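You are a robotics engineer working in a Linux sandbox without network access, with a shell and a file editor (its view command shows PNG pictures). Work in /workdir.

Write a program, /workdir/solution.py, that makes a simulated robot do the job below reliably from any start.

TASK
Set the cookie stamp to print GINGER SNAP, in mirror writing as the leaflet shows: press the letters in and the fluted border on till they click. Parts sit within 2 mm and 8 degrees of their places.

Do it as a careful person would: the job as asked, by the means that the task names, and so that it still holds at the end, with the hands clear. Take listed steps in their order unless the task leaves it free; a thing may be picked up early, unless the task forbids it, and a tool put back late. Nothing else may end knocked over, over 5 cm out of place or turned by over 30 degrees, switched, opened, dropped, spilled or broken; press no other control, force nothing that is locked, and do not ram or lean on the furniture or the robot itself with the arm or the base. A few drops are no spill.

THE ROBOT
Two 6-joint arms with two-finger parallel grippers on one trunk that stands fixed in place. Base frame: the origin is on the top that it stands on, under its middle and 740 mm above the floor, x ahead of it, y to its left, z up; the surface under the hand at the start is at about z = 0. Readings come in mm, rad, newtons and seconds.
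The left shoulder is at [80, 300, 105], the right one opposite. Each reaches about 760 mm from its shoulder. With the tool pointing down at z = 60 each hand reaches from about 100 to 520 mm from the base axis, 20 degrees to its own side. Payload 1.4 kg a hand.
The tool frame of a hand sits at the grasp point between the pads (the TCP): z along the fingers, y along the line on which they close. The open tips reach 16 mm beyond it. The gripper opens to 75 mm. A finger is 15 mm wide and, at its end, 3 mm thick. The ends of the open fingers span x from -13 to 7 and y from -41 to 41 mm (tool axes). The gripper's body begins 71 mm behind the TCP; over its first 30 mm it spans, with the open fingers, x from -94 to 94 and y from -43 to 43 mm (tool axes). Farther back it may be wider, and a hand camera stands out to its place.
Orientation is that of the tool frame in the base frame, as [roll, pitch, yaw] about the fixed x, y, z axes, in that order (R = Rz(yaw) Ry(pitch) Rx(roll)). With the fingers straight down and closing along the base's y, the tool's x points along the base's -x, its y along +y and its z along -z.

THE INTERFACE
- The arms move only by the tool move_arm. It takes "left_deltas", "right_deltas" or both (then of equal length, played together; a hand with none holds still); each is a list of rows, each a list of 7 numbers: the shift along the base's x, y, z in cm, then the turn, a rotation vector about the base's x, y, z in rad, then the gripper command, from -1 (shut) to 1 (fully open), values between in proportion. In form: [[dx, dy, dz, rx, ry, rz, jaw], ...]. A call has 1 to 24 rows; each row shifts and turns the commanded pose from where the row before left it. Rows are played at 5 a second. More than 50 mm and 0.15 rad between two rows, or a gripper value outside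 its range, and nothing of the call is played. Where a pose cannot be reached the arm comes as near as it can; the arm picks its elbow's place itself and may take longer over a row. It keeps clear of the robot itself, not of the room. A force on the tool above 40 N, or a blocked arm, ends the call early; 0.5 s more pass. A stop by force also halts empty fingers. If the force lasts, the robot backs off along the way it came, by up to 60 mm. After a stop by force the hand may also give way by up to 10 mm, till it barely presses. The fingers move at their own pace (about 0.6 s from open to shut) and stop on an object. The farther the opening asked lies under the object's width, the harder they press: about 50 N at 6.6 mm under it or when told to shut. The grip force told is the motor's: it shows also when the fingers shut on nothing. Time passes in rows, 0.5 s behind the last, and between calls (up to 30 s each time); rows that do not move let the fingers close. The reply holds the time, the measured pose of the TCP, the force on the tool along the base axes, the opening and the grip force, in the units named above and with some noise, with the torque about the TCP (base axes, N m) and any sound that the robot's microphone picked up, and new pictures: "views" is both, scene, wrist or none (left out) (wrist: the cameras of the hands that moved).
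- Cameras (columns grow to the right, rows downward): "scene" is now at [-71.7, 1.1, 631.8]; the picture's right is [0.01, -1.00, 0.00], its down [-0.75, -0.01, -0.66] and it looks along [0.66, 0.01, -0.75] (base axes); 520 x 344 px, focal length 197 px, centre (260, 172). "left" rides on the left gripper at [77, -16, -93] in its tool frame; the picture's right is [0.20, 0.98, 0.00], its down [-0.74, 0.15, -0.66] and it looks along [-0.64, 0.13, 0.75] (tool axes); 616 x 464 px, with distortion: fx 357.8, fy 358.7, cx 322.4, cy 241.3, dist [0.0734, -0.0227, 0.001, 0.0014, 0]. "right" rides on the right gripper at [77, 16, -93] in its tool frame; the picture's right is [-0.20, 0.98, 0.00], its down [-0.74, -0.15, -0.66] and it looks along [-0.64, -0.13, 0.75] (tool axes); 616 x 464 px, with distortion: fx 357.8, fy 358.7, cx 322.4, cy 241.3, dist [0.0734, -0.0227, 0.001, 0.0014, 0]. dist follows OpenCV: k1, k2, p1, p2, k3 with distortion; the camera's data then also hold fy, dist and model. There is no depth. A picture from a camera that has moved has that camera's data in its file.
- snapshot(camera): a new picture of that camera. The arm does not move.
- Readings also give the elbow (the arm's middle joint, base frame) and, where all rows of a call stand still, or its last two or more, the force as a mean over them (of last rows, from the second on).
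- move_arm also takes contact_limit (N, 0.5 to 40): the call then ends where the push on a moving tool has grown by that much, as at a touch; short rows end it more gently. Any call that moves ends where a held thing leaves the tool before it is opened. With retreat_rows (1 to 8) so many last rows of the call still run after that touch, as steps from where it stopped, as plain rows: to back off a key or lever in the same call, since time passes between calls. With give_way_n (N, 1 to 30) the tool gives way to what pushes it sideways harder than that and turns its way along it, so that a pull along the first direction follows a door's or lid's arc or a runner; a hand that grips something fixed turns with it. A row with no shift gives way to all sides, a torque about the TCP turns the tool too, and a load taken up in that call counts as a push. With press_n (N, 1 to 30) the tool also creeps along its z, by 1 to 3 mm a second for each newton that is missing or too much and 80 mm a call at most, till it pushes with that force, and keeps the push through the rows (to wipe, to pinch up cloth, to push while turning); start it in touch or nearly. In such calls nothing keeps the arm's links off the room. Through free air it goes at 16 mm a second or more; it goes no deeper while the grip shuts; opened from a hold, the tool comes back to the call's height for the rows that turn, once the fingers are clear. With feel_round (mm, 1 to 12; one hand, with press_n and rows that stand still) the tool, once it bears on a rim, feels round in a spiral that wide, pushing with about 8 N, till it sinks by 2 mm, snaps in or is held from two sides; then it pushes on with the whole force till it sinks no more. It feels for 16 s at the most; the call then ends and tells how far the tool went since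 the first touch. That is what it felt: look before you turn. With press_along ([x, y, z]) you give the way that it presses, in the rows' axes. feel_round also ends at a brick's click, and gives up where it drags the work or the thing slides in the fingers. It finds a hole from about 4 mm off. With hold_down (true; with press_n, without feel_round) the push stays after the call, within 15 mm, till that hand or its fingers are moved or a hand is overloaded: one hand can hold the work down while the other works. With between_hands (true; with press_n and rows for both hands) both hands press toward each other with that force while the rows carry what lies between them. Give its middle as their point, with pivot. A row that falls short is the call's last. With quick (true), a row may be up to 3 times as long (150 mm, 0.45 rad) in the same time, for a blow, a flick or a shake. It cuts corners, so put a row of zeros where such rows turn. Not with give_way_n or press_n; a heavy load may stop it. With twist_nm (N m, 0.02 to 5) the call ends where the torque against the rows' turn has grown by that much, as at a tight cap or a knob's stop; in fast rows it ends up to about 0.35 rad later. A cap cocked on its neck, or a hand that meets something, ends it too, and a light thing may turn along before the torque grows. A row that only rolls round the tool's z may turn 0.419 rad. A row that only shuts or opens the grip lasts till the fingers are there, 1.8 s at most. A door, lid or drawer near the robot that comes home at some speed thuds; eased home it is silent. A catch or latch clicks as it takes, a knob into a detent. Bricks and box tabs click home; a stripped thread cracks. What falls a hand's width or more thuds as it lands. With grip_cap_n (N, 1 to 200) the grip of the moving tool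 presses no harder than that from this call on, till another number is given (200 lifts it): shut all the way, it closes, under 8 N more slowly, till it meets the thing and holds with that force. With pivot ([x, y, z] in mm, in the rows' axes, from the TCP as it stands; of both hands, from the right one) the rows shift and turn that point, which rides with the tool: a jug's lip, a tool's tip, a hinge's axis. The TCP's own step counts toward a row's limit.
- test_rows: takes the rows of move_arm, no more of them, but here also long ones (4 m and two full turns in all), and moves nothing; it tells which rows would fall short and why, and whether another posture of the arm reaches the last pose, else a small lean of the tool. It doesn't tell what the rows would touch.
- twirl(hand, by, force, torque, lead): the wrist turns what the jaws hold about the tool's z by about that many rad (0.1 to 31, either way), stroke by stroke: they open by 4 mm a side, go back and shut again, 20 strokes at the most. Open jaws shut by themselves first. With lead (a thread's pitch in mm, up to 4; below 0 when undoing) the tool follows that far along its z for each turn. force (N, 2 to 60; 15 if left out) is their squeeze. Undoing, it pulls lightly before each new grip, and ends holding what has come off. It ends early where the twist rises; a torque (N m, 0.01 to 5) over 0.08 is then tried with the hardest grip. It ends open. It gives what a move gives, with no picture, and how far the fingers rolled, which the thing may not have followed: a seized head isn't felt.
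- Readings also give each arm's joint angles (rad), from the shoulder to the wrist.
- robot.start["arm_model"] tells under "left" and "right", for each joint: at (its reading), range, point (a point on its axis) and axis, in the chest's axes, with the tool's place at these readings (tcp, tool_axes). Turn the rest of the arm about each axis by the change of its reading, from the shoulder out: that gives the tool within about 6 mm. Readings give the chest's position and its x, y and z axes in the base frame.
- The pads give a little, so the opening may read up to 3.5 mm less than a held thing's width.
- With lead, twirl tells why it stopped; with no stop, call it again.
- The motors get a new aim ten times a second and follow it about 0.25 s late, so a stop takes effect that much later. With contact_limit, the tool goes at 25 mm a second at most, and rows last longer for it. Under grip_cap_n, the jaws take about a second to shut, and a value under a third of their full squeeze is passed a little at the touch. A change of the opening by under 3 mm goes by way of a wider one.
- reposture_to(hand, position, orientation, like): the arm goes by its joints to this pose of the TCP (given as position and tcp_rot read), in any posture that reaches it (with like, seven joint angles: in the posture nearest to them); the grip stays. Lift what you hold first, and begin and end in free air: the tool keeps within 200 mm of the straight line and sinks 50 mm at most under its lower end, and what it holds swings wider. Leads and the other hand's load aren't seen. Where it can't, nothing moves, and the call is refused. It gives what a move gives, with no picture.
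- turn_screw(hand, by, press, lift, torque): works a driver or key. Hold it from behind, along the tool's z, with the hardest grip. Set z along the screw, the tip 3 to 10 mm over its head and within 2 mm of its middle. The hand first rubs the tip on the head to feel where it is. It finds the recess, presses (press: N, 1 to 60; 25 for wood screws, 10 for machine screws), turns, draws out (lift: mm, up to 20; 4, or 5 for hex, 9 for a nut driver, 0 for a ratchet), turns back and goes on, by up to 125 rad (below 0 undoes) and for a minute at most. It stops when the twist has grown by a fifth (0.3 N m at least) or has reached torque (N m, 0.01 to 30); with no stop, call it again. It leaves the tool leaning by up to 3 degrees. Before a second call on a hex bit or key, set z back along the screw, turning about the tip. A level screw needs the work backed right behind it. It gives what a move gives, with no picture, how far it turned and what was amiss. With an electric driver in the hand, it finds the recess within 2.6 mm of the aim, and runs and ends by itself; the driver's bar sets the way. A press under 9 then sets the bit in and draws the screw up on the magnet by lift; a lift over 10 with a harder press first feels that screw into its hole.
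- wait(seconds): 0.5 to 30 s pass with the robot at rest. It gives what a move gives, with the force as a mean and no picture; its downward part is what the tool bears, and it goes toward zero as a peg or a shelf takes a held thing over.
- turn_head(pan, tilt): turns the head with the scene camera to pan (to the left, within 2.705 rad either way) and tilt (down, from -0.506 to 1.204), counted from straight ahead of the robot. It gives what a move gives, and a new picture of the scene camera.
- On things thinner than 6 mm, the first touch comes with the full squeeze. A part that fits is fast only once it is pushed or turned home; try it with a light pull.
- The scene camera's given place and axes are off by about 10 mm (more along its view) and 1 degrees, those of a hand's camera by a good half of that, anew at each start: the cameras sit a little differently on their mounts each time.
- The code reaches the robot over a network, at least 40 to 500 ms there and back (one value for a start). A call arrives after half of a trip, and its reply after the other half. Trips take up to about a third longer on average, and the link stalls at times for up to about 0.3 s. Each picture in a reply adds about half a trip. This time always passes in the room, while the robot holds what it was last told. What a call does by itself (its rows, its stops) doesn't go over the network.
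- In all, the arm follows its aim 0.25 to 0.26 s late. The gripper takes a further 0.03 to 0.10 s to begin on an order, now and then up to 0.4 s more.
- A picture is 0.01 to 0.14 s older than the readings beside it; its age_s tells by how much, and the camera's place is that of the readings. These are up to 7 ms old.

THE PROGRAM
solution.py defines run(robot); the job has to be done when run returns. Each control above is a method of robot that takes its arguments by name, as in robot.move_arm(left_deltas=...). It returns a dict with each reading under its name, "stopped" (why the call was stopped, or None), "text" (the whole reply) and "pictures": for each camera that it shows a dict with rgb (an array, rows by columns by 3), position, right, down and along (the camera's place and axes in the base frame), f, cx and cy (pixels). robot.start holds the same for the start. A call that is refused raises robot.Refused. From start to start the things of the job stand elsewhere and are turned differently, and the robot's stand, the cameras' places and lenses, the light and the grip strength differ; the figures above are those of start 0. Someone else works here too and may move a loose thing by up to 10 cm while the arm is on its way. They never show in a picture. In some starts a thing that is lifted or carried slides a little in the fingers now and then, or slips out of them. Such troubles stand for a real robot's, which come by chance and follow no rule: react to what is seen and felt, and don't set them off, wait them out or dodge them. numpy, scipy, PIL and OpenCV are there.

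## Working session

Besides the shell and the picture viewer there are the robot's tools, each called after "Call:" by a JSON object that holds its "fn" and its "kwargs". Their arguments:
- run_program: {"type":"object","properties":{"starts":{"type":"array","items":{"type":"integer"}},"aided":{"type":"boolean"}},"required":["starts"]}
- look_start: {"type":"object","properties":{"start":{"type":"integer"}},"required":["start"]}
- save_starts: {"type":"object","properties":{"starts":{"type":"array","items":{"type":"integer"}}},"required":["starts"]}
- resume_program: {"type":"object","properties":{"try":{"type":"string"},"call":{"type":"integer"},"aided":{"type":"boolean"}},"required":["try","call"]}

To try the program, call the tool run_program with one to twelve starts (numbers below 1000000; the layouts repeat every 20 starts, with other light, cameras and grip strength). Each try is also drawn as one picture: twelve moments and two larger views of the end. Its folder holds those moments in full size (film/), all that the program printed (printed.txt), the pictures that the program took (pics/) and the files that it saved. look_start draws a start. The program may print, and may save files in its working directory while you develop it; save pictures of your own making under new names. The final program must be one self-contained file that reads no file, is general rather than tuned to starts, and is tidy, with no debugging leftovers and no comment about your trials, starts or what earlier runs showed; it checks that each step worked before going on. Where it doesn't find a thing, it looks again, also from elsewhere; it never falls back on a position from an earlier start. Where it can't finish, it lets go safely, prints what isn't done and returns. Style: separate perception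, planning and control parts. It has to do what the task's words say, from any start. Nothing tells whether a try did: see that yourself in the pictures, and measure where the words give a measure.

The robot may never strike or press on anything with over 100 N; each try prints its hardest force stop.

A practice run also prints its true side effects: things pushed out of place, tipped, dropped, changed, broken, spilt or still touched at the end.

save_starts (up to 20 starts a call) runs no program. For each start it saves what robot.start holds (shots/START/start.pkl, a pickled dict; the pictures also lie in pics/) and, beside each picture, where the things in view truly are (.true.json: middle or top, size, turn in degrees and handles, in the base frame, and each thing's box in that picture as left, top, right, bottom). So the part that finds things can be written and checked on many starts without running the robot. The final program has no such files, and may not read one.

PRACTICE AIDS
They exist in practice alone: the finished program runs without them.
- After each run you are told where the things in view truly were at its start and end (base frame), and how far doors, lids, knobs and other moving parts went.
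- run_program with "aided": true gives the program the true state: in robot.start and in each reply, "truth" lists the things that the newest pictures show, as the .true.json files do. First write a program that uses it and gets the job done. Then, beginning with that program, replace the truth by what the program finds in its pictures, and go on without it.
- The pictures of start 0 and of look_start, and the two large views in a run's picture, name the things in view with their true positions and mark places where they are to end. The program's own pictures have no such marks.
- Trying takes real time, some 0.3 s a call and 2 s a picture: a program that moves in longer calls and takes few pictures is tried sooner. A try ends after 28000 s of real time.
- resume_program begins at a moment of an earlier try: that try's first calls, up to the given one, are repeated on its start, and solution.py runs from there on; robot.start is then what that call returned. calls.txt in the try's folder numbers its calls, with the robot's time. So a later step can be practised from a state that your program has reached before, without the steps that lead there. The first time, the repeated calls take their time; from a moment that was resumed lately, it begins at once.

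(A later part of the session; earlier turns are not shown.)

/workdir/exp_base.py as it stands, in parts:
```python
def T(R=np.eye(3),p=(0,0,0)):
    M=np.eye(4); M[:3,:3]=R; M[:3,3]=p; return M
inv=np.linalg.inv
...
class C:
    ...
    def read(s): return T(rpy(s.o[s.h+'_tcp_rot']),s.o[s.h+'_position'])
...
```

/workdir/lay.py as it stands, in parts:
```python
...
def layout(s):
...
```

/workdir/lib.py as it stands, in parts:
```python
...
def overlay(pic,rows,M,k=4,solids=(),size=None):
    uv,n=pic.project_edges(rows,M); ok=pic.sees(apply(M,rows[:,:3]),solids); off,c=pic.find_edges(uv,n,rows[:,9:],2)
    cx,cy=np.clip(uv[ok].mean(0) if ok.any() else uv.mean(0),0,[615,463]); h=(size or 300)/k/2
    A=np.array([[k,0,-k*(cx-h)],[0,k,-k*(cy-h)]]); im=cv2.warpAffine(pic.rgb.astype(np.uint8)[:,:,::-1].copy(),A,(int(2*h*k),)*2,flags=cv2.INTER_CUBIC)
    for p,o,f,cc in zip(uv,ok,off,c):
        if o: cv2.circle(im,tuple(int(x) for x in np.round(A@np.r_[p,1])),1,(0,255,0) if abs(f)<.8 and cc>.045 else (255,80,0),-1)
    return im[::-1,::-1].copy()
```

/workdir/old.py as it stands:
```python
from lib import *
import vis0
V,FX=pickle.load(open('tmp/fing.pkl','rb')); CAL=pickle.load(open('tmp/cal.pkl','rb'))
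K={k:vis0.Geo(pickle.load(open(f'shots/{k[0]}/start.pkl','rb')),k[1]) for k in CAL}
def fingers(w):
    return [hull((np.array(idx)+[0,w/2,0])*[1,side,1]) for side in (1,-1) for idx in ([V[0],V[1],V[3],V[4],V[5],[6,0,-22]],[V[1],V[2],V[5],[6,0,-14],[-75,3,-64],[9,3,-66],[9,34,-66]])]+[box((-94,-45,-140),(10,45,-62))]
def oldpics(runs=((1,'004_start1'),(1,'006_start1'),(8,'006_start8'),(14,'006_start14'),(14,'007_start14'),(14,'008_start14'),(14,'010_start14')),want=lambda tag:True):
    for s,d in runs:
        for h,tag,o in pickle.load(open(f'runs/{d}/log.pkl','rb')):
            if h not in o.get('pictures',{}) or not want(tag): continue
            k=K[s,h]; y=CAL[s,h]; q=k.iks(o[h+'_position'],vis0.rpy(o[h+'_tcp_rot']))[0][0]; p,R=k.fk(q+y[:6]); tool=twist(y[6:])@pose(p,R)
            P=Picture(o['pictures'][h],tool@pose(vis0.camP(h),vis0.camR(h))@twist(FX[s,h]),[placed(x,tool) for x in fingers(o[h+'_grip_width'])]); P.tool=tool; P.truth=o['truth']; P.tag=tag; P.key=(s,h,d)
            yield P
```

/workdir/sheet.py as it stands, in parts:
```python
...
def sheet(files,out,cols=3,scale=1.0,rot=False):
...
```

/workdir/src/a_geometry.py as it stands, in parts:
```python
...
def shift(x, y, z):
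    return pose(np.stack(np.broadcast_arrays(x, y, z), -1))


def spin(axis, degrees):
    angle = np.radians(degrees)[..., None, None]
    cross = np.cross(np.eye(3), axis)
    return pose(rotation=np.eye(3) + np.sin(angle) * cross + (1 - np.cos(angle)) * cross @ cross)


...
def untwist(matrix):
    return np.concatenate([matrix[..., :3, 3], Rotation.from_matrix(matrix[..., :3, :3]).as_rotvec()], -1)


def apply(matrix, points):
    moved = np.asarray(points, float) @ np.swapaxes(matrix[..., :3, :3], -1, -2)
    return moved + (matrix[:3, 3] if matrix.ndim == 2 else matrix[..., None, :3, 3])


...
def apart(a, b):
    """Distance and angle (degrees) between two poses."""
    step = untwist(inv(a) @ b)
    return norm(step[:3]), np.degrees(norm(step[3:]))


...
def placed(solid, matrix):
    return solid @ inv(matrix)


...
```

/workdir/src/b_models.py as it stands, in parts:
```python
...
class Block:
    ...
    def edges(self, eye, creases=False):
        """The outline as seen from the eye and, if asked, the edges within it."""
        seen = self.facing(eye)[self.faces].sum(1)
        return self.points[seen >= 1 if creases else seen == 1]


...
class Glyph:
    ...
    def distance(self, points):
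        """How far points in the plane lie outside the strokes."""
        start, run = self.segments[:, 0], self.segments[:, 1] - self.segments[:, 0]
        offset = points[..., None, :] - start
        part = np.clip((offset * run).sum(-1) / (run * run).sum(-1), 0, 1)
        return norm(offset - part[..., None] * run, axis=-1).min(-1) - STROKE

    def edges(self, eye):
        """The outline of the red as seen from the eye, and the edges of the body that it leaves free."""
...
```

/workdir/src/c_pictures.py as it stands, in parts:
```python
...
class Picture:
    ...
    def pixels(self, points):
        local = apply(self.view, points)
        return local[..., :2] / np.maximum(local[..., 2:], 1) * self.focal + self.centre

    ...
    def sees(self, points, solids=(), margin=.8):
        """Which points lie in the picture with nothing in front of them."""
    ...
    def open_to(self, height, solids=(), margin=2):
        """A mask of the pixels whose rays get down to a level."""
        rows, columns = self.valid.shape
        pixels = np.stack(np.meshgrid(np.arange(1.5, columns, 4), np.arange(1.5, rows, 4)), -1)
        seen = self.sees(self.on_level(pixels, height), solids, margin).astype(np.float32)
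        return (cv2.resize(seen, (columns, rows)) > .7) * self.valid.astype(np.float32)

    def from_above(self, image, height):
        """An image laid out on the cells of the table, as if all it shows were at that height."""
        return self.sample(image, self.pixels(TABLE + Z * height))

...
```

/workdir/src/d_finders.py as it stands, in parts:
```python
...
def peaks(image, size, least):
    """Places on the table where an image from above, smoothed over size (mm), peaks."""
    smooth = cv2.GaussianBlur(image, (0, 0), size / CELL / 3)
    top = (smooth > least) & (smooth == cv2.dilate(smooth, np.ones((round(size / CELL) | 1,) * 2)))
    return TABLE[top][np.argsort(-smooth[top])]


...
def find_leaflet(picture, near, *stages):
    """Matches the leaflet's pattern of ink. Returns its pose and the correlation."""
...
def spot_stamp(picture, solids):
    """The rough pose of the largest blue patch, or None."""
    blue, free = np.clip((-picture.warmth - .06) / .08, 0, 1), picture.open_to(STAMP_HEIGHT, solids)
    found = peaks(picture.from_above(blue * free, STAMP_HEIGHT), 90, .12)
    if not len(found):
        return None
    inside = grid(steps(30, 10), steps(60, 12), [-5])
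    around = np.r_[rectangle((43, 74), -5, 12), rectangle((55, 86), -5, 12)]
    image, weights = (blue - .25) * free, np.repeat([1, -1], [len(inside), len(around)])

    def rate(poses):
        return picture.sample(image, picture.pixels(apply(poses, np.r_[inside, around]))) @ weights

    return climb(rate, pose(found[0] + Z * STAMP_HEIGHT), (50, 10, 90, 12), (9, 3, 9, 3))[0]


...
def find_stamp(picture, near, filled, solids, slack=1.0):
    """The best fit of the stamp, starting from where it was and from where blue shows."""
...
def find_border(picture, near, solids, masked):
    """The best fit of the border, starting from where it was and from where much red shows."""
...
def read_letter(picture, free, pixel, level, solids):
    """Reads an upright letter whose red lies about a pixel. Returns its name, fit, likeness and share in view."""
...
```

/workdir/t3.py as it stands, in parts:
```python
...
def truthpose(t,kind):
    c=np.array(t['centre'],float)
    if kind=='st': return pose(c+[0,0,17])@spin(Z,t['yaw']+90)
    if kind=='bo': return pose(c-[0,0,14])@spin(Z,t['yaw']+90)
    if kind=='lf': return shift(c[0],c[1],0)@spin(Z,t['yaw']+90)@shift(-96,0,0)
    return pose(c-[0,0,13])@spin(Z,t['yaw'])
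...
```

View /workdir/tmp/a.png

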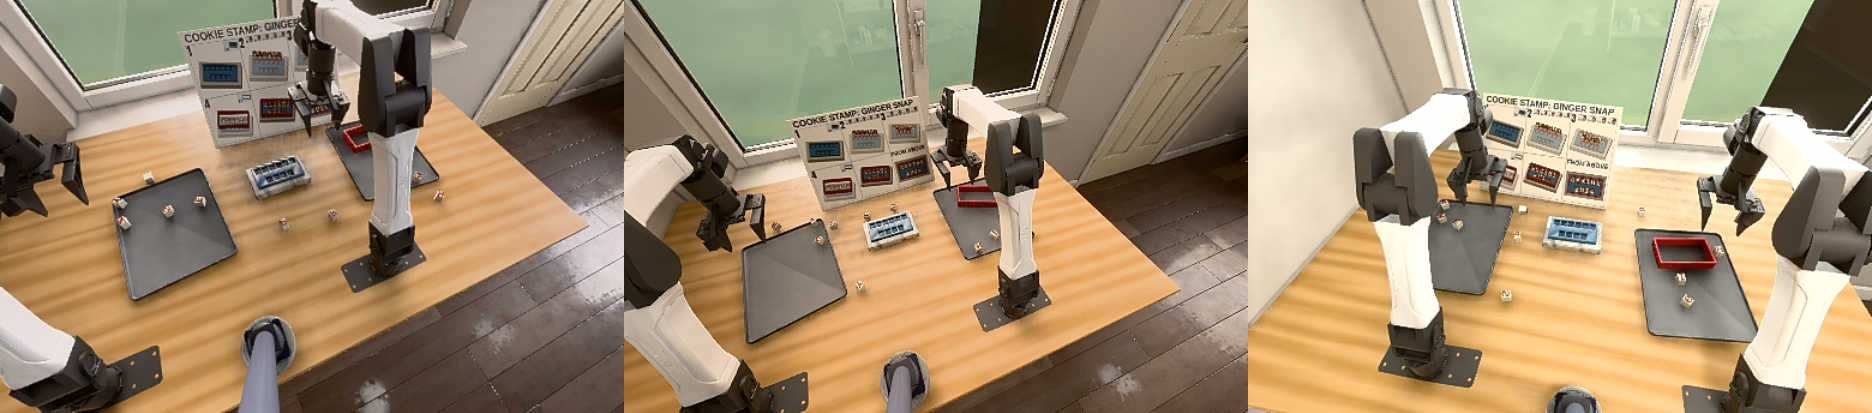

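```bash
cd /workdir; python - <<'E'
s=open('src/d_finders.py').read()
s=s.replace('''    blue, free = np.clip((-picture.warmth - .06) / .08, 0, 1), picture.open_to(STAMP_HEIGHT, solids)
    found = peaks(picture.from_above(blue * free, STAMP_HEIGHT), 90, .12)
    if not len(found):
        return None
''','''    free = picture.open_to(STAMP_HEIGHT, solids)
    cold = np.maximum(.04 - picture.warmth, 0) * free
    coldest = cv2.GaussianBlur(picture.from_above(cold, STAMP_HEIGHT), (0, 0), 12 / CELL).max()
    blue = np.clip(3 * cold / max(coldest, .05) - 1, 0, 1)
    found = peaks(picture.from_above(blue, STAMP_HEIGHT), 90, .12)
    if not len(found):
        return None
''')
open('src/d_finders.py','w').write(s)
E
python t3.py | cut -c1-60 | awk '{printf "%s | ", $0} NR%2==0{print ""}'
cat > t5.py <<'E'
from t3 import *
rng=np.random.default_rng(0); out=[]
for p in oldpics(((1,'004_start1'),(1,'006_start1'),(8,'006_start8'),(14,'006_start14'))):
    L=layout(p.key[0]); lf=truthpose([t for t in L if 'leaflet' in t['name']][0],'lf'); sol=[placed(LEAFLET_SOLID,lf)]
    st=[t for t in p.truth if 'stamp block' in t['name']]; bo=[t for t in p.truth if 'fluted' in t['name']]
    t0=time.time(); l,c=find_leaflet(p,lf@shift(15,-12,0),(30,6,4,2),(4,2,1,1)); t1=time.time(); r='lf %s %.2f'%((untwist(inv(lf)@l)[[0,1,5]]*[1,1,57]).round(),c)
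    if st:
        M=truthpose(st[0],'st'); f=find_stamp(p,M@shift(*rng.uniform(-60,60,2),0),(),sol); r+=' | st %.1f %.1f'%apart(M,f.pose)+' %.2f %d vis %.2f'%(f.share,f.count,p.sees(apply(M,PLATE.points[:,:3])).mean())
    t2=time.time()
    if bo:
        M=truthpose(bo[0],'bo'); f=find_border(p,None,sol,[]); r+=' | bo vis %.2f'%p.sees(apply(M,BORDER.points[:,:3])).mean()
        if f.pose is not None: r+=' %.1f %.1f'%min((apart(M,f.pose),apart(M@spin(Z,180),f.pose)),key=lambda a:a[1])+' %.2f %d'%(f.share,f.count)
    out.append((t1-t0,t2-t1,time.time()-t2)); print(p.tag[:5],r)
print(np.mean(out,0))
E
python t5.py
```

```text
0 [ 2. -7. -1.] 0.82 [-0. -2.  0.] [0.2 0.2] 0.05 0.04 0.18 | 1 [-7. 12.  0.] 0.95 [-5. 10.  0.] [0.2 0.4] 0.03 0.04 0.17 | 
2 [ -5. -18.  -1.] 0.85 [ -6. -14.   0.] [0.1 0.4] 0.03 0.04 | 3 [-14.  14.  -1.] 0.83 [-10.  16.   1.] [0.4 0.4] 0.03 0.04 | 
4 [19. 12.  1.] 0.95 [12. 13.  0.] [0.2 0.3] 0.03 0.04 0.17 | 5 [14.  0.  0.] 0.83 [ 5. -0.  0.] [0.6 0.8] 0.03 0.04 0.17 | 
6 [0. 3. 0.] 0.96 [0. 5. 0.] [0.3 0.4] 0.03 0.04 0.17 | 7 [-11.   2.  -1.] 0.95 [-9.  0.  0.] [0.3 0.6] 0.03 0.04 0. | 
8 [ 21. -11.  -1.] 0.91 [  9. -15.  -3.] [0.2 0.5] 0.03 0.04 | 9 [  7. -17.  -1.] 0.94 [11. -9.  0.] [0.4 0.4] 0.03 0.04 0. | 
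10 [16.  0.  1.] 0.92 [7. 4. 0.] [0.8 0.2] 0.03 0.04 0.17 | 11 [25. -4.  1.] 0.9 [23.  0.  0.] [0.6 0.3] 0.03 0.03 0.16 | 
12 [15.  8.  0.] 0.89 [14.  4.  0.] [0.3 0.2] 0.03 0.04 0.17 | 13 [-16.  10.  -3.] 0.8 [-12.   7.   0.] [0.4 0.2] 0.03 0.04 | 
14 [-13. -18.   3.] 0.88 [ -7. -15.   0.] [0.2 0.5] 0.03 0.0 | 15 [-4.  2.  2.] 0.95 [-7.  3.  3.] [0.2 0.2] 0.03 0.04 0.18 | 
16 [-5. 13. -6.] 0.64 [-3. 13. -3.] [0.5 0.5] 0.03 0.04 0.17 | 17 [-12.  -1.   1.] 0.86 [5. 2. 0.] [0.5 0.6] 0.04 0.04 0.17 | 
18 [ 5. 16. -2.] 0.94 [ 4. 14.  0.] [0.6 0.4] 0.03 0.04 0.17 | 19 [-13.  13.   1.] 0.94 [-10.  13.   0.] [0.3 0.7] 0.03 0.0 | 
21 [-7.  0.  0.] 0.94 [-5.  0.  0.] [0.2 0.5] 0.03 0.04 0.18 | 23 [ 2.  2. -3.] 0.89 [-3.  4. -2.] [0.5 0.2] 0.03 0.04 0.18 | 
25 [-24. -20.   2.] 0.87 [-20. -20.   0.] [0.3 0.3] 0.03 0.0 | 27 [15.  7. -1.] 0.95 [13.  7.  0.] [0.2 0.5] 0.03 0.04 0.18 | 
29 [ 1. 11. -1.] 0.95 [0. 7. 0.] [0.2 0.4] 0.03 0.04 0.17 | 31 [-5. -5. -1.] 0.88 [-2. -3.  0.] [0.3 0.5] 0.03 0.04 0.17 | 
32 [ -5. -12.   0.] 0.87 [  4. -11.   0.] [0.4 0.3] 0.03 0.0 | 33 [ 23. -16.  -0.] 0.81 [ 20. -12.   0.] [0.3 0.5] 0.03 0.0 | 
35 [-32. -12.   0.] 0.92 [-27.  -8.   0.] [0.4 0.3] 0.03 0.0 | 36 [16. -6. -1.] 0.66 [18. -5.  0.] [0.3 0.2] 0.03 0.04 0.17 | 
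38 [-22.  13.   0.] 0.91 [-12.  16.   3.] [0.3 0.3] 0.03 0.0 | 43 [ 8. -1. -3.] 0.86 [11. -1. -2.] [0.3 0.3] 0.03 0.04 0.18 | 
55 [ 2.  2. -2.] 0.94 [ 1. -1.  0.] [0.4 0.4] 0.03 0.04 0.16 | 56 [-20.  -3.  -1.] 0.67 [-17.   0.   0.] [0.3 0.6] 0.03 0.0 | 
st -> lf [ -5. -26.   1.] 0.01 | st 1.4 0.2 1.00 194 vis 0.73 | bo vis 0.00
st -> lf [-19.  14.  -3.] 0.01 | st 1.9 0.4 0.98 201 vis 0.80 | bo vis 0.00
st -> lf [-11.   8.  -4.] 0.07 | st 0.9 0.4 0.99 243 vis 0.99 | bo vis 0.14
st -> lf [-19. -46.  -4.] 0.00 | st 1.6 0.2 1.00 221 vis 0.84 | bo vis 0.00
st -> lf [-17. -34.   3.] 0.09 | st 1.5 0.3 1.00 180 vis 0.74 | bo vis 0.00
st -> lf [ 9.  6. -2.] 0.54 | st 78.0 3.2 0.41 59 vis 0.51 | bo vis 0.00
a ->[ lf [-19.  18.  -4.] 0.10 | st 72.9 4.5 0.00 0 vis 0.14 | bo vis 0.00
g ->[ lf [-13. -26.   5.] 0.01 | st 50.8 4.5 0.00 0 vis 0.09 | bo vis 0.00
e ->[ lf [-19. -46.  -5.] 0.00 | st 51.7 4.5 0.00 0 vis 0.00 | bo vis 0.00
s ->[ lf [-5. 10. -5.] 0.01 | st 36.4 4.5 0.00 0 vis 0.00 | bo vis 0.00
p ->[ lf [-19. -46.  -5.] 0.00 | st 83.6 4.5 0.00 0 vis 0.00 | bo vis 0.00
 ->[2 lf [-19. -46.  -5.] 0.00 | st 386.7 4.5 0.10 24 vis 0.00 | bo vis 0.00
grip  lf [-19. -46.  -5.] 0.00 | st 381.3 4.6 0.10 23 vis 0.00 | bo vis 0.00
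grip  lf [-15. -18.  -2.] 0.01 | st 378.2 175.5 0.12 24 vis 0.00 | bo vis 0.00
grip  lf [-13. -30.  -3.] 0.09 | st 353.5 46.0 0.04 7 vis 0.00 | bo vis 0.00
grip  lf [-9. 10. -3.] 0.14 | st 383.5 4.6 0.10 23 vis 0.00 | bo vis 0.00
stamp lf [ 1. -0. -3.] 0.79 | st 1.8 0.9 1.00 250 vis 1.00 | bo vis 0.00
stamp lf [-11. -12.   0.] 0.37 | st 1.3 0.3 1.00 237 vis 0.99 | bo vis 0.00
stamp lf [ -7. -40.   3.] 0.01 | st 0.4 0.3 1.00 223 vis 0.93 | bo vis 0.00
stamp lf [-19. -46.   5.] 0.14 | st 1.1 0.2 1.00 237 vis 0.95 | bo vis 0.00
stamp lf [-15. -36.   4.] 0.13 | st 1.2 0.4 1.00 212 vis 1.00 | bo vis 0.00
stamp lf [-13. -36.  -2.] 0.20 | st 1.1 0.5 0.99 236 vis 1.00 | bo vis 0.00
stamp lf [-3.  0.  1.] 0.51 | st 1.7 0.2 1.00 250 vis 1.00 | bo vis 0.00
stamp lf [-3. -4.  1.] 0.98 | st 1.5 0.7 0.97 223 vis 0.85 | bo vis 1.00 6.2 0.9 0.95 308
stamp lf [-15. -32.   0.] 0.41 | st 1.4 0.3 1.00 250 vis 1.00 | bo vis 1.00 3.0 1.0 0.91 300
stamp lf [-19. -46.  -5.] 0.00 | st 1.2 0.5 1.00 109 vis 0.46 | bo vis 0.03
stamp lf [-19. -46.  -5.] 0.00 | st 0.9 0.5 0.95 190 vis 0.74 | bo vis 0.00
lette lf [-9. 18.  5.] 0.09 | st 57.1 4.5 0.00 0 vis 0.00 | bo vis 0.00
lette lf [-3. -6. -2.] 0.96 | st 28.2 4.6 0.51 52 vis 0.47 | bo vis 0.02
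lette lf [ 1. -4.  0.] 0.11 | st 376.9 3.8 0.18 43 vis 0.00 | bo vis 0.00
grip  lf [-9.  6. -3.] 0.30 | st 1.2 0.7 1.00 131 vis 0.65 | bo vis 0.00
grip  lf [ -7. -14.   0.] 0.28 | st 1.7 0.7 1.00 143 vis 0.72 | bo vis 0.00
grip  lf [-9. -2.  5.] 0.33 | st 0.5 0.5 1.00 161 vis 0.61 | bo vis 0.00
parke lf [-19. -46.  -5.] 0.00 | st 373.0 92.4 0.40 37 vis 0.00 | bo vis 0.00
stamp lf [13.  4.  4.] 0.39 | st 1.0 0.5 1.00 227 vis 0.92 | bo vis 0.00
stamp lf [-1. -8.  3.] 0.27 | st 0.5 0.2 1.00 223 vis 0.90 | bo vis 0.00
stamp lf [ -9. -30.   0.] 0.01 | st 1.1 0.7 0.99 190 vis 0.66 | bo vis 0.00
stamp lf [-15.   0.   4.] 0.10 | st 1.8 0.4 1.00 201 vis 0.90 | bo vis 0.00
stamp lf [-19.   0.  -1.] 0.17 | st 1.2 0.2 0.99 215 vis 0.91 | bo vis 0.00
stamp lf [-5. -4. -1.] 0.32 | st 0.8 0.2 1.00 229 vis 0.91 | bo vis 0.04
stamp lf [-3.  2. -1.] 0.45 | st 1.9 0.4 1.00 204 vis 0.69 | bo vis 0.00
stamp lf [-1. 22.  2.] 0.22 | st 1.4 0.6 0.99 203 vis 0.85 | bo vis 0.00
stamp lf [-15. -10.  -1.] 0.21 | st 1.6 0.4 1.00 201 vis 0.81 | bo vis 0.00
stamp lf [-11.  -8.  -5.] 0.41 | st 3.3 0.2 0.99 167 vis 0.72 | bo vis 0.00
stamp lf [-19. -16.  -1.] 0.02 | st 0.7 0.2 1.00 250 vis 1.00 | bo vis 0.00
stamp lf [-1. 12. -3.] 0.20 | st 0.9 0.4 1.00 244 vis 0.95 | bo vis 0.00
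lette lf [ 43. -44.   5.] 0.03 | st 433.1 5.2 0.23 52 vis 0.00 | bo vis 0.70 2.0 1.3 0.80 185
borde lf [-19. -46.  -4.] 0.00 | st 353.0 175.8 0.19 39 vis 0.00 | bo vis 1.00 8.0 1.6 0.95 284
borde lf [ 5. -2. -4.] 0.03 | st 67.2 2.3 0.36 4 vis 0.00 | bo vis 0.87 5.8 1.6 0.94 314
borde lf [ 5.  6. -1.] 0.78 | st 355.2 11.7 0.15 28 vis 0.00 | bo vis 0.93 3.6 1.1 0.91 315
grip  lf [ -7. -42.   5.] 0.20 | st 30.9 3.4 0.56 45 vis 0.26 | bo vis 0.62 3.9 0.4 0.76 159
grip  lf [-3. -4. -5.] 0.37 | st 39.7 55.1 0.24 21 vis 0.25 | bo vis 0.64 4.2 1.3 0.92 195
grip  lf [-1.  2. -3.] 0.48 | st 40.4 90.4 0.66 35 vis 0.26 | bo vis 0.57 13.3 1.2 0.91 203
parke lf [-19. -46.  -5.] 0.00 | st 848.6 1.8 0.31 60 vis 0.00 | bo vis 0.00
stamp lf [-5. -4.  1.] 0.53 | st 2.2 0.3 1.00 238 vis 1.00 | bo vis 0.00
stamp lf [-13.  -4.   5.] 0.38 | st 0.6 0.3 1.00 241 vis 0.94 | bo vis 0.00
stamp lf [3. 0. 1.] 0.95 | st 2.0 1.4 1.00 232 vis 0.87 | bo vis 0.00
stamp lf [ -7. -18.   1.] 0.19 | st 1.4 0.5 1.00 228 vis 0.87 | bo vis 0.03
stamp lf [-19. -46.  -5.] 0.10 | st 1.0 0.9 1.00 215 vis 0.78 | bo vis 0.05
stamp lf [-17. -42.  -1.] 0.00 | st 1.1 0.5 1.00 213 vis 0.81 | bo vis 0.09 24.2 29.1 0.26 15
stamp lf [-19. -40.  -1.] 0.00 | st 1.1 0.6 1.00 231 vis 0.86 | bo vis 0.04
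stamp lf [-15.  -6.   4.] 0.01 | st 2.1 0.4 1.00 223 vis 0.86 | bo vis 0.00
lette lf [-7. -4. -5.] 0.49 | st 53.7 4.5 0.00 0 vis 0.09 | bo vis 0.00
lette lf [-17. -26.   5.] 0.07 | st 56.2 4.5 0.00 0 vis 0.00 | bo vis 0.00
lette lf [-15. -30.  -4.] 0.01 | st 62.7 4.5 0.00 0 vis 0.00 | bo vis 0.00
grip  lf [ 1. -2.  1.] 0.31 | st 2.0 1.1 1.00 162 vis 0.53 | bo vis 0.00
grip  lf [ -9. -12.   0.] 0.30 | st 2.1 1.2 1.00 214 vis 0.75 | bo vis 0.00
grip  lf [-5.  2.  2.] 0.31 | st 3.5 1.2 1.00 221 vis 0.78 | bo vis 0.00
parke lf [-19. -46.  -5.] 0.00 | st 31.0 4.5 0.00 0 vis 0.00 | bo vis 0.00
stamp lf [ 1.  8. -1.] 0.89 | st 1.2 0.7 1.00 233 vis 0.90 | bo vis 0.00
stamp lf [1. 0. 0.] 0.91 | st 1.4 0.9 1.00 229 vis 0.94 | bo vis 0.00
stamp lf [-5.  8.  4.] 0.52 | st 1.6 0.8 1.00 250 vis 1.00 | bo vis 0.00
stamp lf [-7. -0. -2.] 0.33 | st 0.9 0.5 0.99 208 vis 0.95 | bo vis 0.00
stamp lf [-19.  -6.  -1.] 0.13 | st 2.2 0.5 1.00 238 vis 1.00 | bo vis 0.00
stamp lf [-9.  6.  1.] 0.01 | st 1.1 0.3 1.00 244 vis 1.00 | bo vis 0.00
stamp lf [-5. -2.  1.] 0.19 | st 1.1 0.6 0.99 247 vis 1.00 | bo vis 0.00
stamp lf [-19.  -8.   3.] 0.15 | st 1.4 0.2 1.00 194 vis 0.85 | bo vis 0.00
stamp lf [-17.   6.   3.] 0.07 | st 0.8 0.4 1.00 190 vis 0.78 | bo vis 0.00
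stamp lf [ -9. -20.   1.] 0.30 | st 1.9 0.6 1.00 231 vis 0.85 | bo vis 0.00
lette lf [-19. -46.   3.] 0.00 | st 70.6 4.5 0.00 0 vis 0.00 | bo vis 0.44 6.1 1.9 0.99 176
borde lf [-19. -46.  -5.] 0.00 | st 27.7 4.5 0.00 0 vis 0.00 | bo vis 0.79 4.0 1.7 0.93 282
borde lf [ -5. -36.   1.] 0.14 | st 54.3 89.2 0.70 33 vis 0.21 | bo vis 1.00 3.1 1.1 0.90 348
borde lf [-11.  16.  -3.] 0.18 | st 8.3 0.4 0.88 220 vis 1.00 | bo vis 0.97 2.6 0.9 0.96 339
grip  lf [-15.   2.  -4.] 0.06 | st 48.7 1.8 0.46 53 vis 0.47 | bo vis 0.78 5.6 1.0 1.00 288
grip  lf [-5. -4.  3.] 0.17 | st 1.5 0.6 1.00 196 vis 0.69 | bo vis 0.90 5.3 1.1 0.99 332
grip  lf [-9. -6.  0.] 0.23 | st 1.5 0.6 1.00 195 vis 0.69 | bo vis 1.00 5.0 1.0 0.96 350
parke lf [-19. -46.  -5.] 0.00 | st 55.0 4.5 0.00 0 vis 0.00 | bo vis 0.00
stamp lf [-5.  0. -1.] 0.67 | st 2.0 0.2 0.99 247 vis 1.00 | bo vis 0.50 4.2 0.7 0.99 166
stamp lf [-3.  6. -2.] 0.77 | st 2.2 1.0 1.00 249 vis 0.97 | bo vis 0.04
stamp lf [-9. -8. -1.] 0.32 | st 2.8 0.8 0.99 234 vis 0.93 | bo vis 0.31 23.6 1.3 0.68 69
stamp lf [1. 8. 2.] 0.20 | st 1.3 0.5 0.98 246 vis 1.00 | bo vis 1.00 2.1 0.6 0.94 317
stamp lf [-17. -40.   1.] 0.00 | st 1.5 0.3 1.00 215 vis 0.82 | bo vis 0.14 41.4 89.9 1.00 41
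stamp lf [-15.   4.  -5.] 0.21 | st 1.2 0.8 1.00 234 vis 0.89 | bo vis 0.00
stamp lf [-15.   4.   5.] 0.10 | st 1.3 0.1 1.00 219 vis 0.96 | bo vis 0.00
stamp lf [-15. -30.  -2.] 0.01 | st 1.2 0.4 1.00 243 vis 1.00 | bo vis 0.00
stamp lf [-9. 12. -4.] 0.01 | st 1.6 0.5 1.00 232 vis 1.00 | bo vis 0.00
stamp lf [-17. -12.  -3.] 0.20 | st 2.3 0.3 0.99 248 vis 1.00 | bo vis 0.00
lette lf [-19. -46.  -5.] 0.00 | st 468.8 17.7 0.04 6 vis 0.00 | bo vis 0.00
lette lf [17.  0.  5.] 0.06 | st 344.2 4.4 0.28 57 vis 0.00 | bo vis 0.00
grip  lf [-13.   6.  -5.] 0.17 | st 62.9 178.6 0.53 88 vis 0.43 | bo vis 0.00
grip  lf [-17. -36.   5.] 0.07 | st 2.6 1.5 0.97 140 vis 0.54 | bo vis 0.00
grip  lf [-13. -10.   3.] 0.24 | st 3.4 1.4 0.95 138 vis 0.54 | bo vis 0.00
parke lf [-19. -46.  -5.] 0.00 | st 4.5 4.5 0.00 0 vis 0.00 | bo vis 0.00
stamp lf [ 5. -0. -2.] 0.96 | st 2.4 1.1 1.00 230 vis 0.97 | bo vis 0.29 4.5 28.5 0.23 18
stamp lf [-1.  6. -2.] 0.69 | st 1.9 0.7 1.00 245 vis 0.96 | bo vis 0.00
stamp lf [-17. -12.  -1.] 0.09 | st 1.3 0.7 0.96 228 vis 1.00 | bo vis 0.00
stamp lf [-11. -32.   5.] 0.08 | st 2.0 0.8 1.00 202 vis 1.00 | bo vis 0.00
stamp lf [ 5. 14.  1.] 0.20 | st 1.3 0.2 1.00 243 vis 0.97 | bo vis 0.01
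stamp lf [-1. -6. -1.] 0.57 | st 1.0 0.8 0.99 247 vis 1.00 | bo vis 0.00
stamp lf [-5. -4. -2.] 0.40 | st 1.1 0.6 0.99 247 vis 1.00 | bo vis 0.00
stamp lf [-15.  20.  -2.] 0.29 | st 1.6 0.8 0.99 244 vis 0.96 | bo vis 0.00
stamp lf [-1. -8.  1.] 0.26 | st 2.8 1.0 1.00 202 vis 0.91 | bo vis 0.00
stamp lf [-9.  2. -3.] 0.36 | st 1.2 0.4 1.00 223 vis 0.86 | bo vis 0.00
stamp lf [-9. -0. -3.] 0.96 | st 1.5 0.8 0.93 233 vis 1.00 | bo vis 0.00
lette lf [ -3. -12.   0.] 0.26 | st 371.3 86.5 0.24 49 vis 0.00 | bo vis 0.71 2.6 1.7 0.85 225
lette lf [-1.  0.  3.] 0.42 | st 24.7 3.1 0.29 25 vis 0.36 | bo vis 0.89 1.4 1.0 0.71 216
lette lf [-5.  0. -1.] 0.13 | st 356.8 1.9 0.18 28 vis 0.00 | bo vis 0.88 4.7 0.7 0.88 260
borde lf [-7.  8. -1.] 0.06 | st 357.7 104.7 0.04 8 vis 0.00 | bo vis 0.97 4.6 1.0 0.95 332
borde lf [ -9. -24.   4.] 0.19 | st 332.9 177.9 0.14 30 vis 0.00 | bo vis 1.00 1.4 0.6 0.97 358
borde lf [  1. -24.  -4.] 0.18 | st 327.9 9.3 0.26 56 vis 0.00 | bo vis 0.98 1.4 1.1 0.78 268
grip  lf [-11.  -6.   3.] 0.39 | st 1.6 1.2 0.95 174 vis 0.65 | bo vis 0.73 3.3 0.2 1.00 247
grip  lf [-5.  4. -1.] 0.39 | st 1.8 1.2 0.96 176 vis 0.65 | bo vis 0.69 4.1 0.4 1.00 246
grip  lf [-7.  6. -1.] 0.36 | st 2.3 1.2 0.97 177 vis 0.66 | bo vis 0.84 4.1 0.3 1.00 315
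parke lf [-19. -46.  -5.] 0.00 | st 43.0 4.5 0.00 0 vis 0.00 | bo vis 0.00
[0.03 0.11 0.04]
```

```bash
cd /workdir; cat > t6.py <<'E'
from t3 import *
rows=[]; ims=[]; T=[]
for p in oldpics(((1,'004_start1'),(1,'006_start1'),(8,'006_start8'),(14,'006_start14'))):
    t0=time.time()
    L=layout(p.key[0]); lf=truthpose([t for t in L if 'leaflet' in t['name']][0],'lf'); sol=[placed(LEAFLET_SOLID,lf)]
    bo=truthpose([t for t in L if 'fluted' in t['name']][0],'bo'); f=find_border(p,bo,sol,[])
    if f.share>.68 and f.count>140: bo=f.pose
    sts=[t for t in p.truth if 'stamp block' in t['name']]
    if sts: sol+=[placed(x,truthpose(sts[0],'st')) for x in (FOOT,PLATE.solid)]
    free=p.open_to(26,sol)*p.open_to(0,[placed(w,bo) for w in WALLS],4)
    let=[t for t in L if t['name'].startswith('letter') and 'block' in t['name']]+[t for t in p.truth if t['name'].startswith('letter') and 'block' in t['name']]
    for place in peaks(p.from_above(p.red*free,26),20,.08):
        place=place+26*Z; d=p.distance(place)
        if d>420: continue
        name,fit,lk,vis=read_letter(p,free,p.pixels(place),2,sol)
        t=min(let,key=lambda t:norm(np.array(t['centre'][:2])-place[:2])); M=truthpose(t,'l'); e=apart(M,fit.pose); tn=t['name'][7].upper()
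        if tn in SAME_UPSIDE_DOWN: e=min(e,apart(M@spin(Z,180),fit.pose),key=lambda a:a[1])
        real=norm(np.array(t['centre'][:2])-place[:2])<20
        el=np.degrees(np.arcsin((p.eye-place)[2]/d))
        rows.append((real,real and tn==name and e[1]<15,d,el,lk,vis,fit.share,fit.count,e[0],e[1]))
        if not rows[-1][1] and lk>.75 and vis>.6:
            im=overlay(p,GLYPHS[name].edges(apply(inv(fit.pose),p.eye)),fit.pose,3,size=200); cv2.putText(im,'%s/%s %.2f v%.2f s%.2f d%d e%d'%(name,tn if real else '-',lk,vis,fit.share,d,el),(2,12),0,.38,(0,255,0)); ims.append(im)
    T.append(time.time()-t0)
R=np.array(rows,float); print(len(R),np.mean(T),'false seeds',(R[:,0]==0).sum())
for lo,hi in ((0,200),(200,260),(260,320),(320,420)):
  for elo,ehi in ((0,35),(35,50),(50,91)):
    m=(R[:,0]>0)&(R[:,2]>lo)&(R[:,2]<=hi)&(R[:,5]>.85)&(R[:,3]>elo)&(R[:,3]<=ehi); g=m&(R[:,1]>0)
    if g.any(): print(lo,hi,elo,m.sum(),'right',g.sum(),'lk',np.percentile(R[g,4],[0,10,50]),'share',np.percentile(R[g,6],[0,10,50]),'err',np.percentile(R[g,8],[50,100]),np.percentile(R[g,9],[50,100]),'wrong lk',R[m&~g,4],R[m&~g,6])
sheet(ims[:32],'tmp/a.png',8)
E
python t6.py
```

```text
359 0.13273548503075877 false seeds 91
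0 200 35 24 right 24 lk [0.9  0.93 0.98] share [0.73 0.82 0.95] err [2.4  6.81] [0.63 1.58] wrong lk [] []
0 200 50 9 right 9 lk [0.95 0.96 0.97] share [0.84 0.91 1.  ] err [1.83 6.89] [0.85 1.81] wrong lk [] []
200 260 0 4 right 4 lk [0.86 0.89 0.96] share [0.71 0.74 0.81] err [3.63 5.46] [1.64 1.98] wrong lk [] []
200 260 35 17 right 17 lk [0.97 0.98 0.98] share [0.92 0.94 0.96] err [1.76 5.01] [0.81 2.04] wrong lk [] []
200 260 50 37 right 37 lk [0.92 0.96 0.98] share [0.9  0.92 0.97] err [1.8  5.96] [0.84 1.68] wrong lk [] []
260 320 0 8 right 8 lk [0.9  0.93 0.96] share [0.62 0.74 0.87] err [3.04 5.96] [1.09 1.75] wrong lk [] []
260 320 35 38 right 38 lk [0.93 0.96 0.98] share [0.77 0.84 0.96] err [1.76 3.94] [0.89 1.75] wrong lk [] []
260 320 50 5 right 5 lk [0.98 0.98 0.99] share [0.93 0.94 0.97] err [2.01 3.98] [1.13 1.61] wrong lk [] []
320 420 0 39 right 39 lk [0.92 0.94 0.96] share [0.66 0.85 0.96] err [3.2  8.94] [1.06 8.38] wrong lk [] []
320 420 35 18 right 18 lk [0.93 0.95 0.97] share [0.87 0.9  0.97] err [1.88 2.44] [0.9  2.25] wrong lk [] []
```

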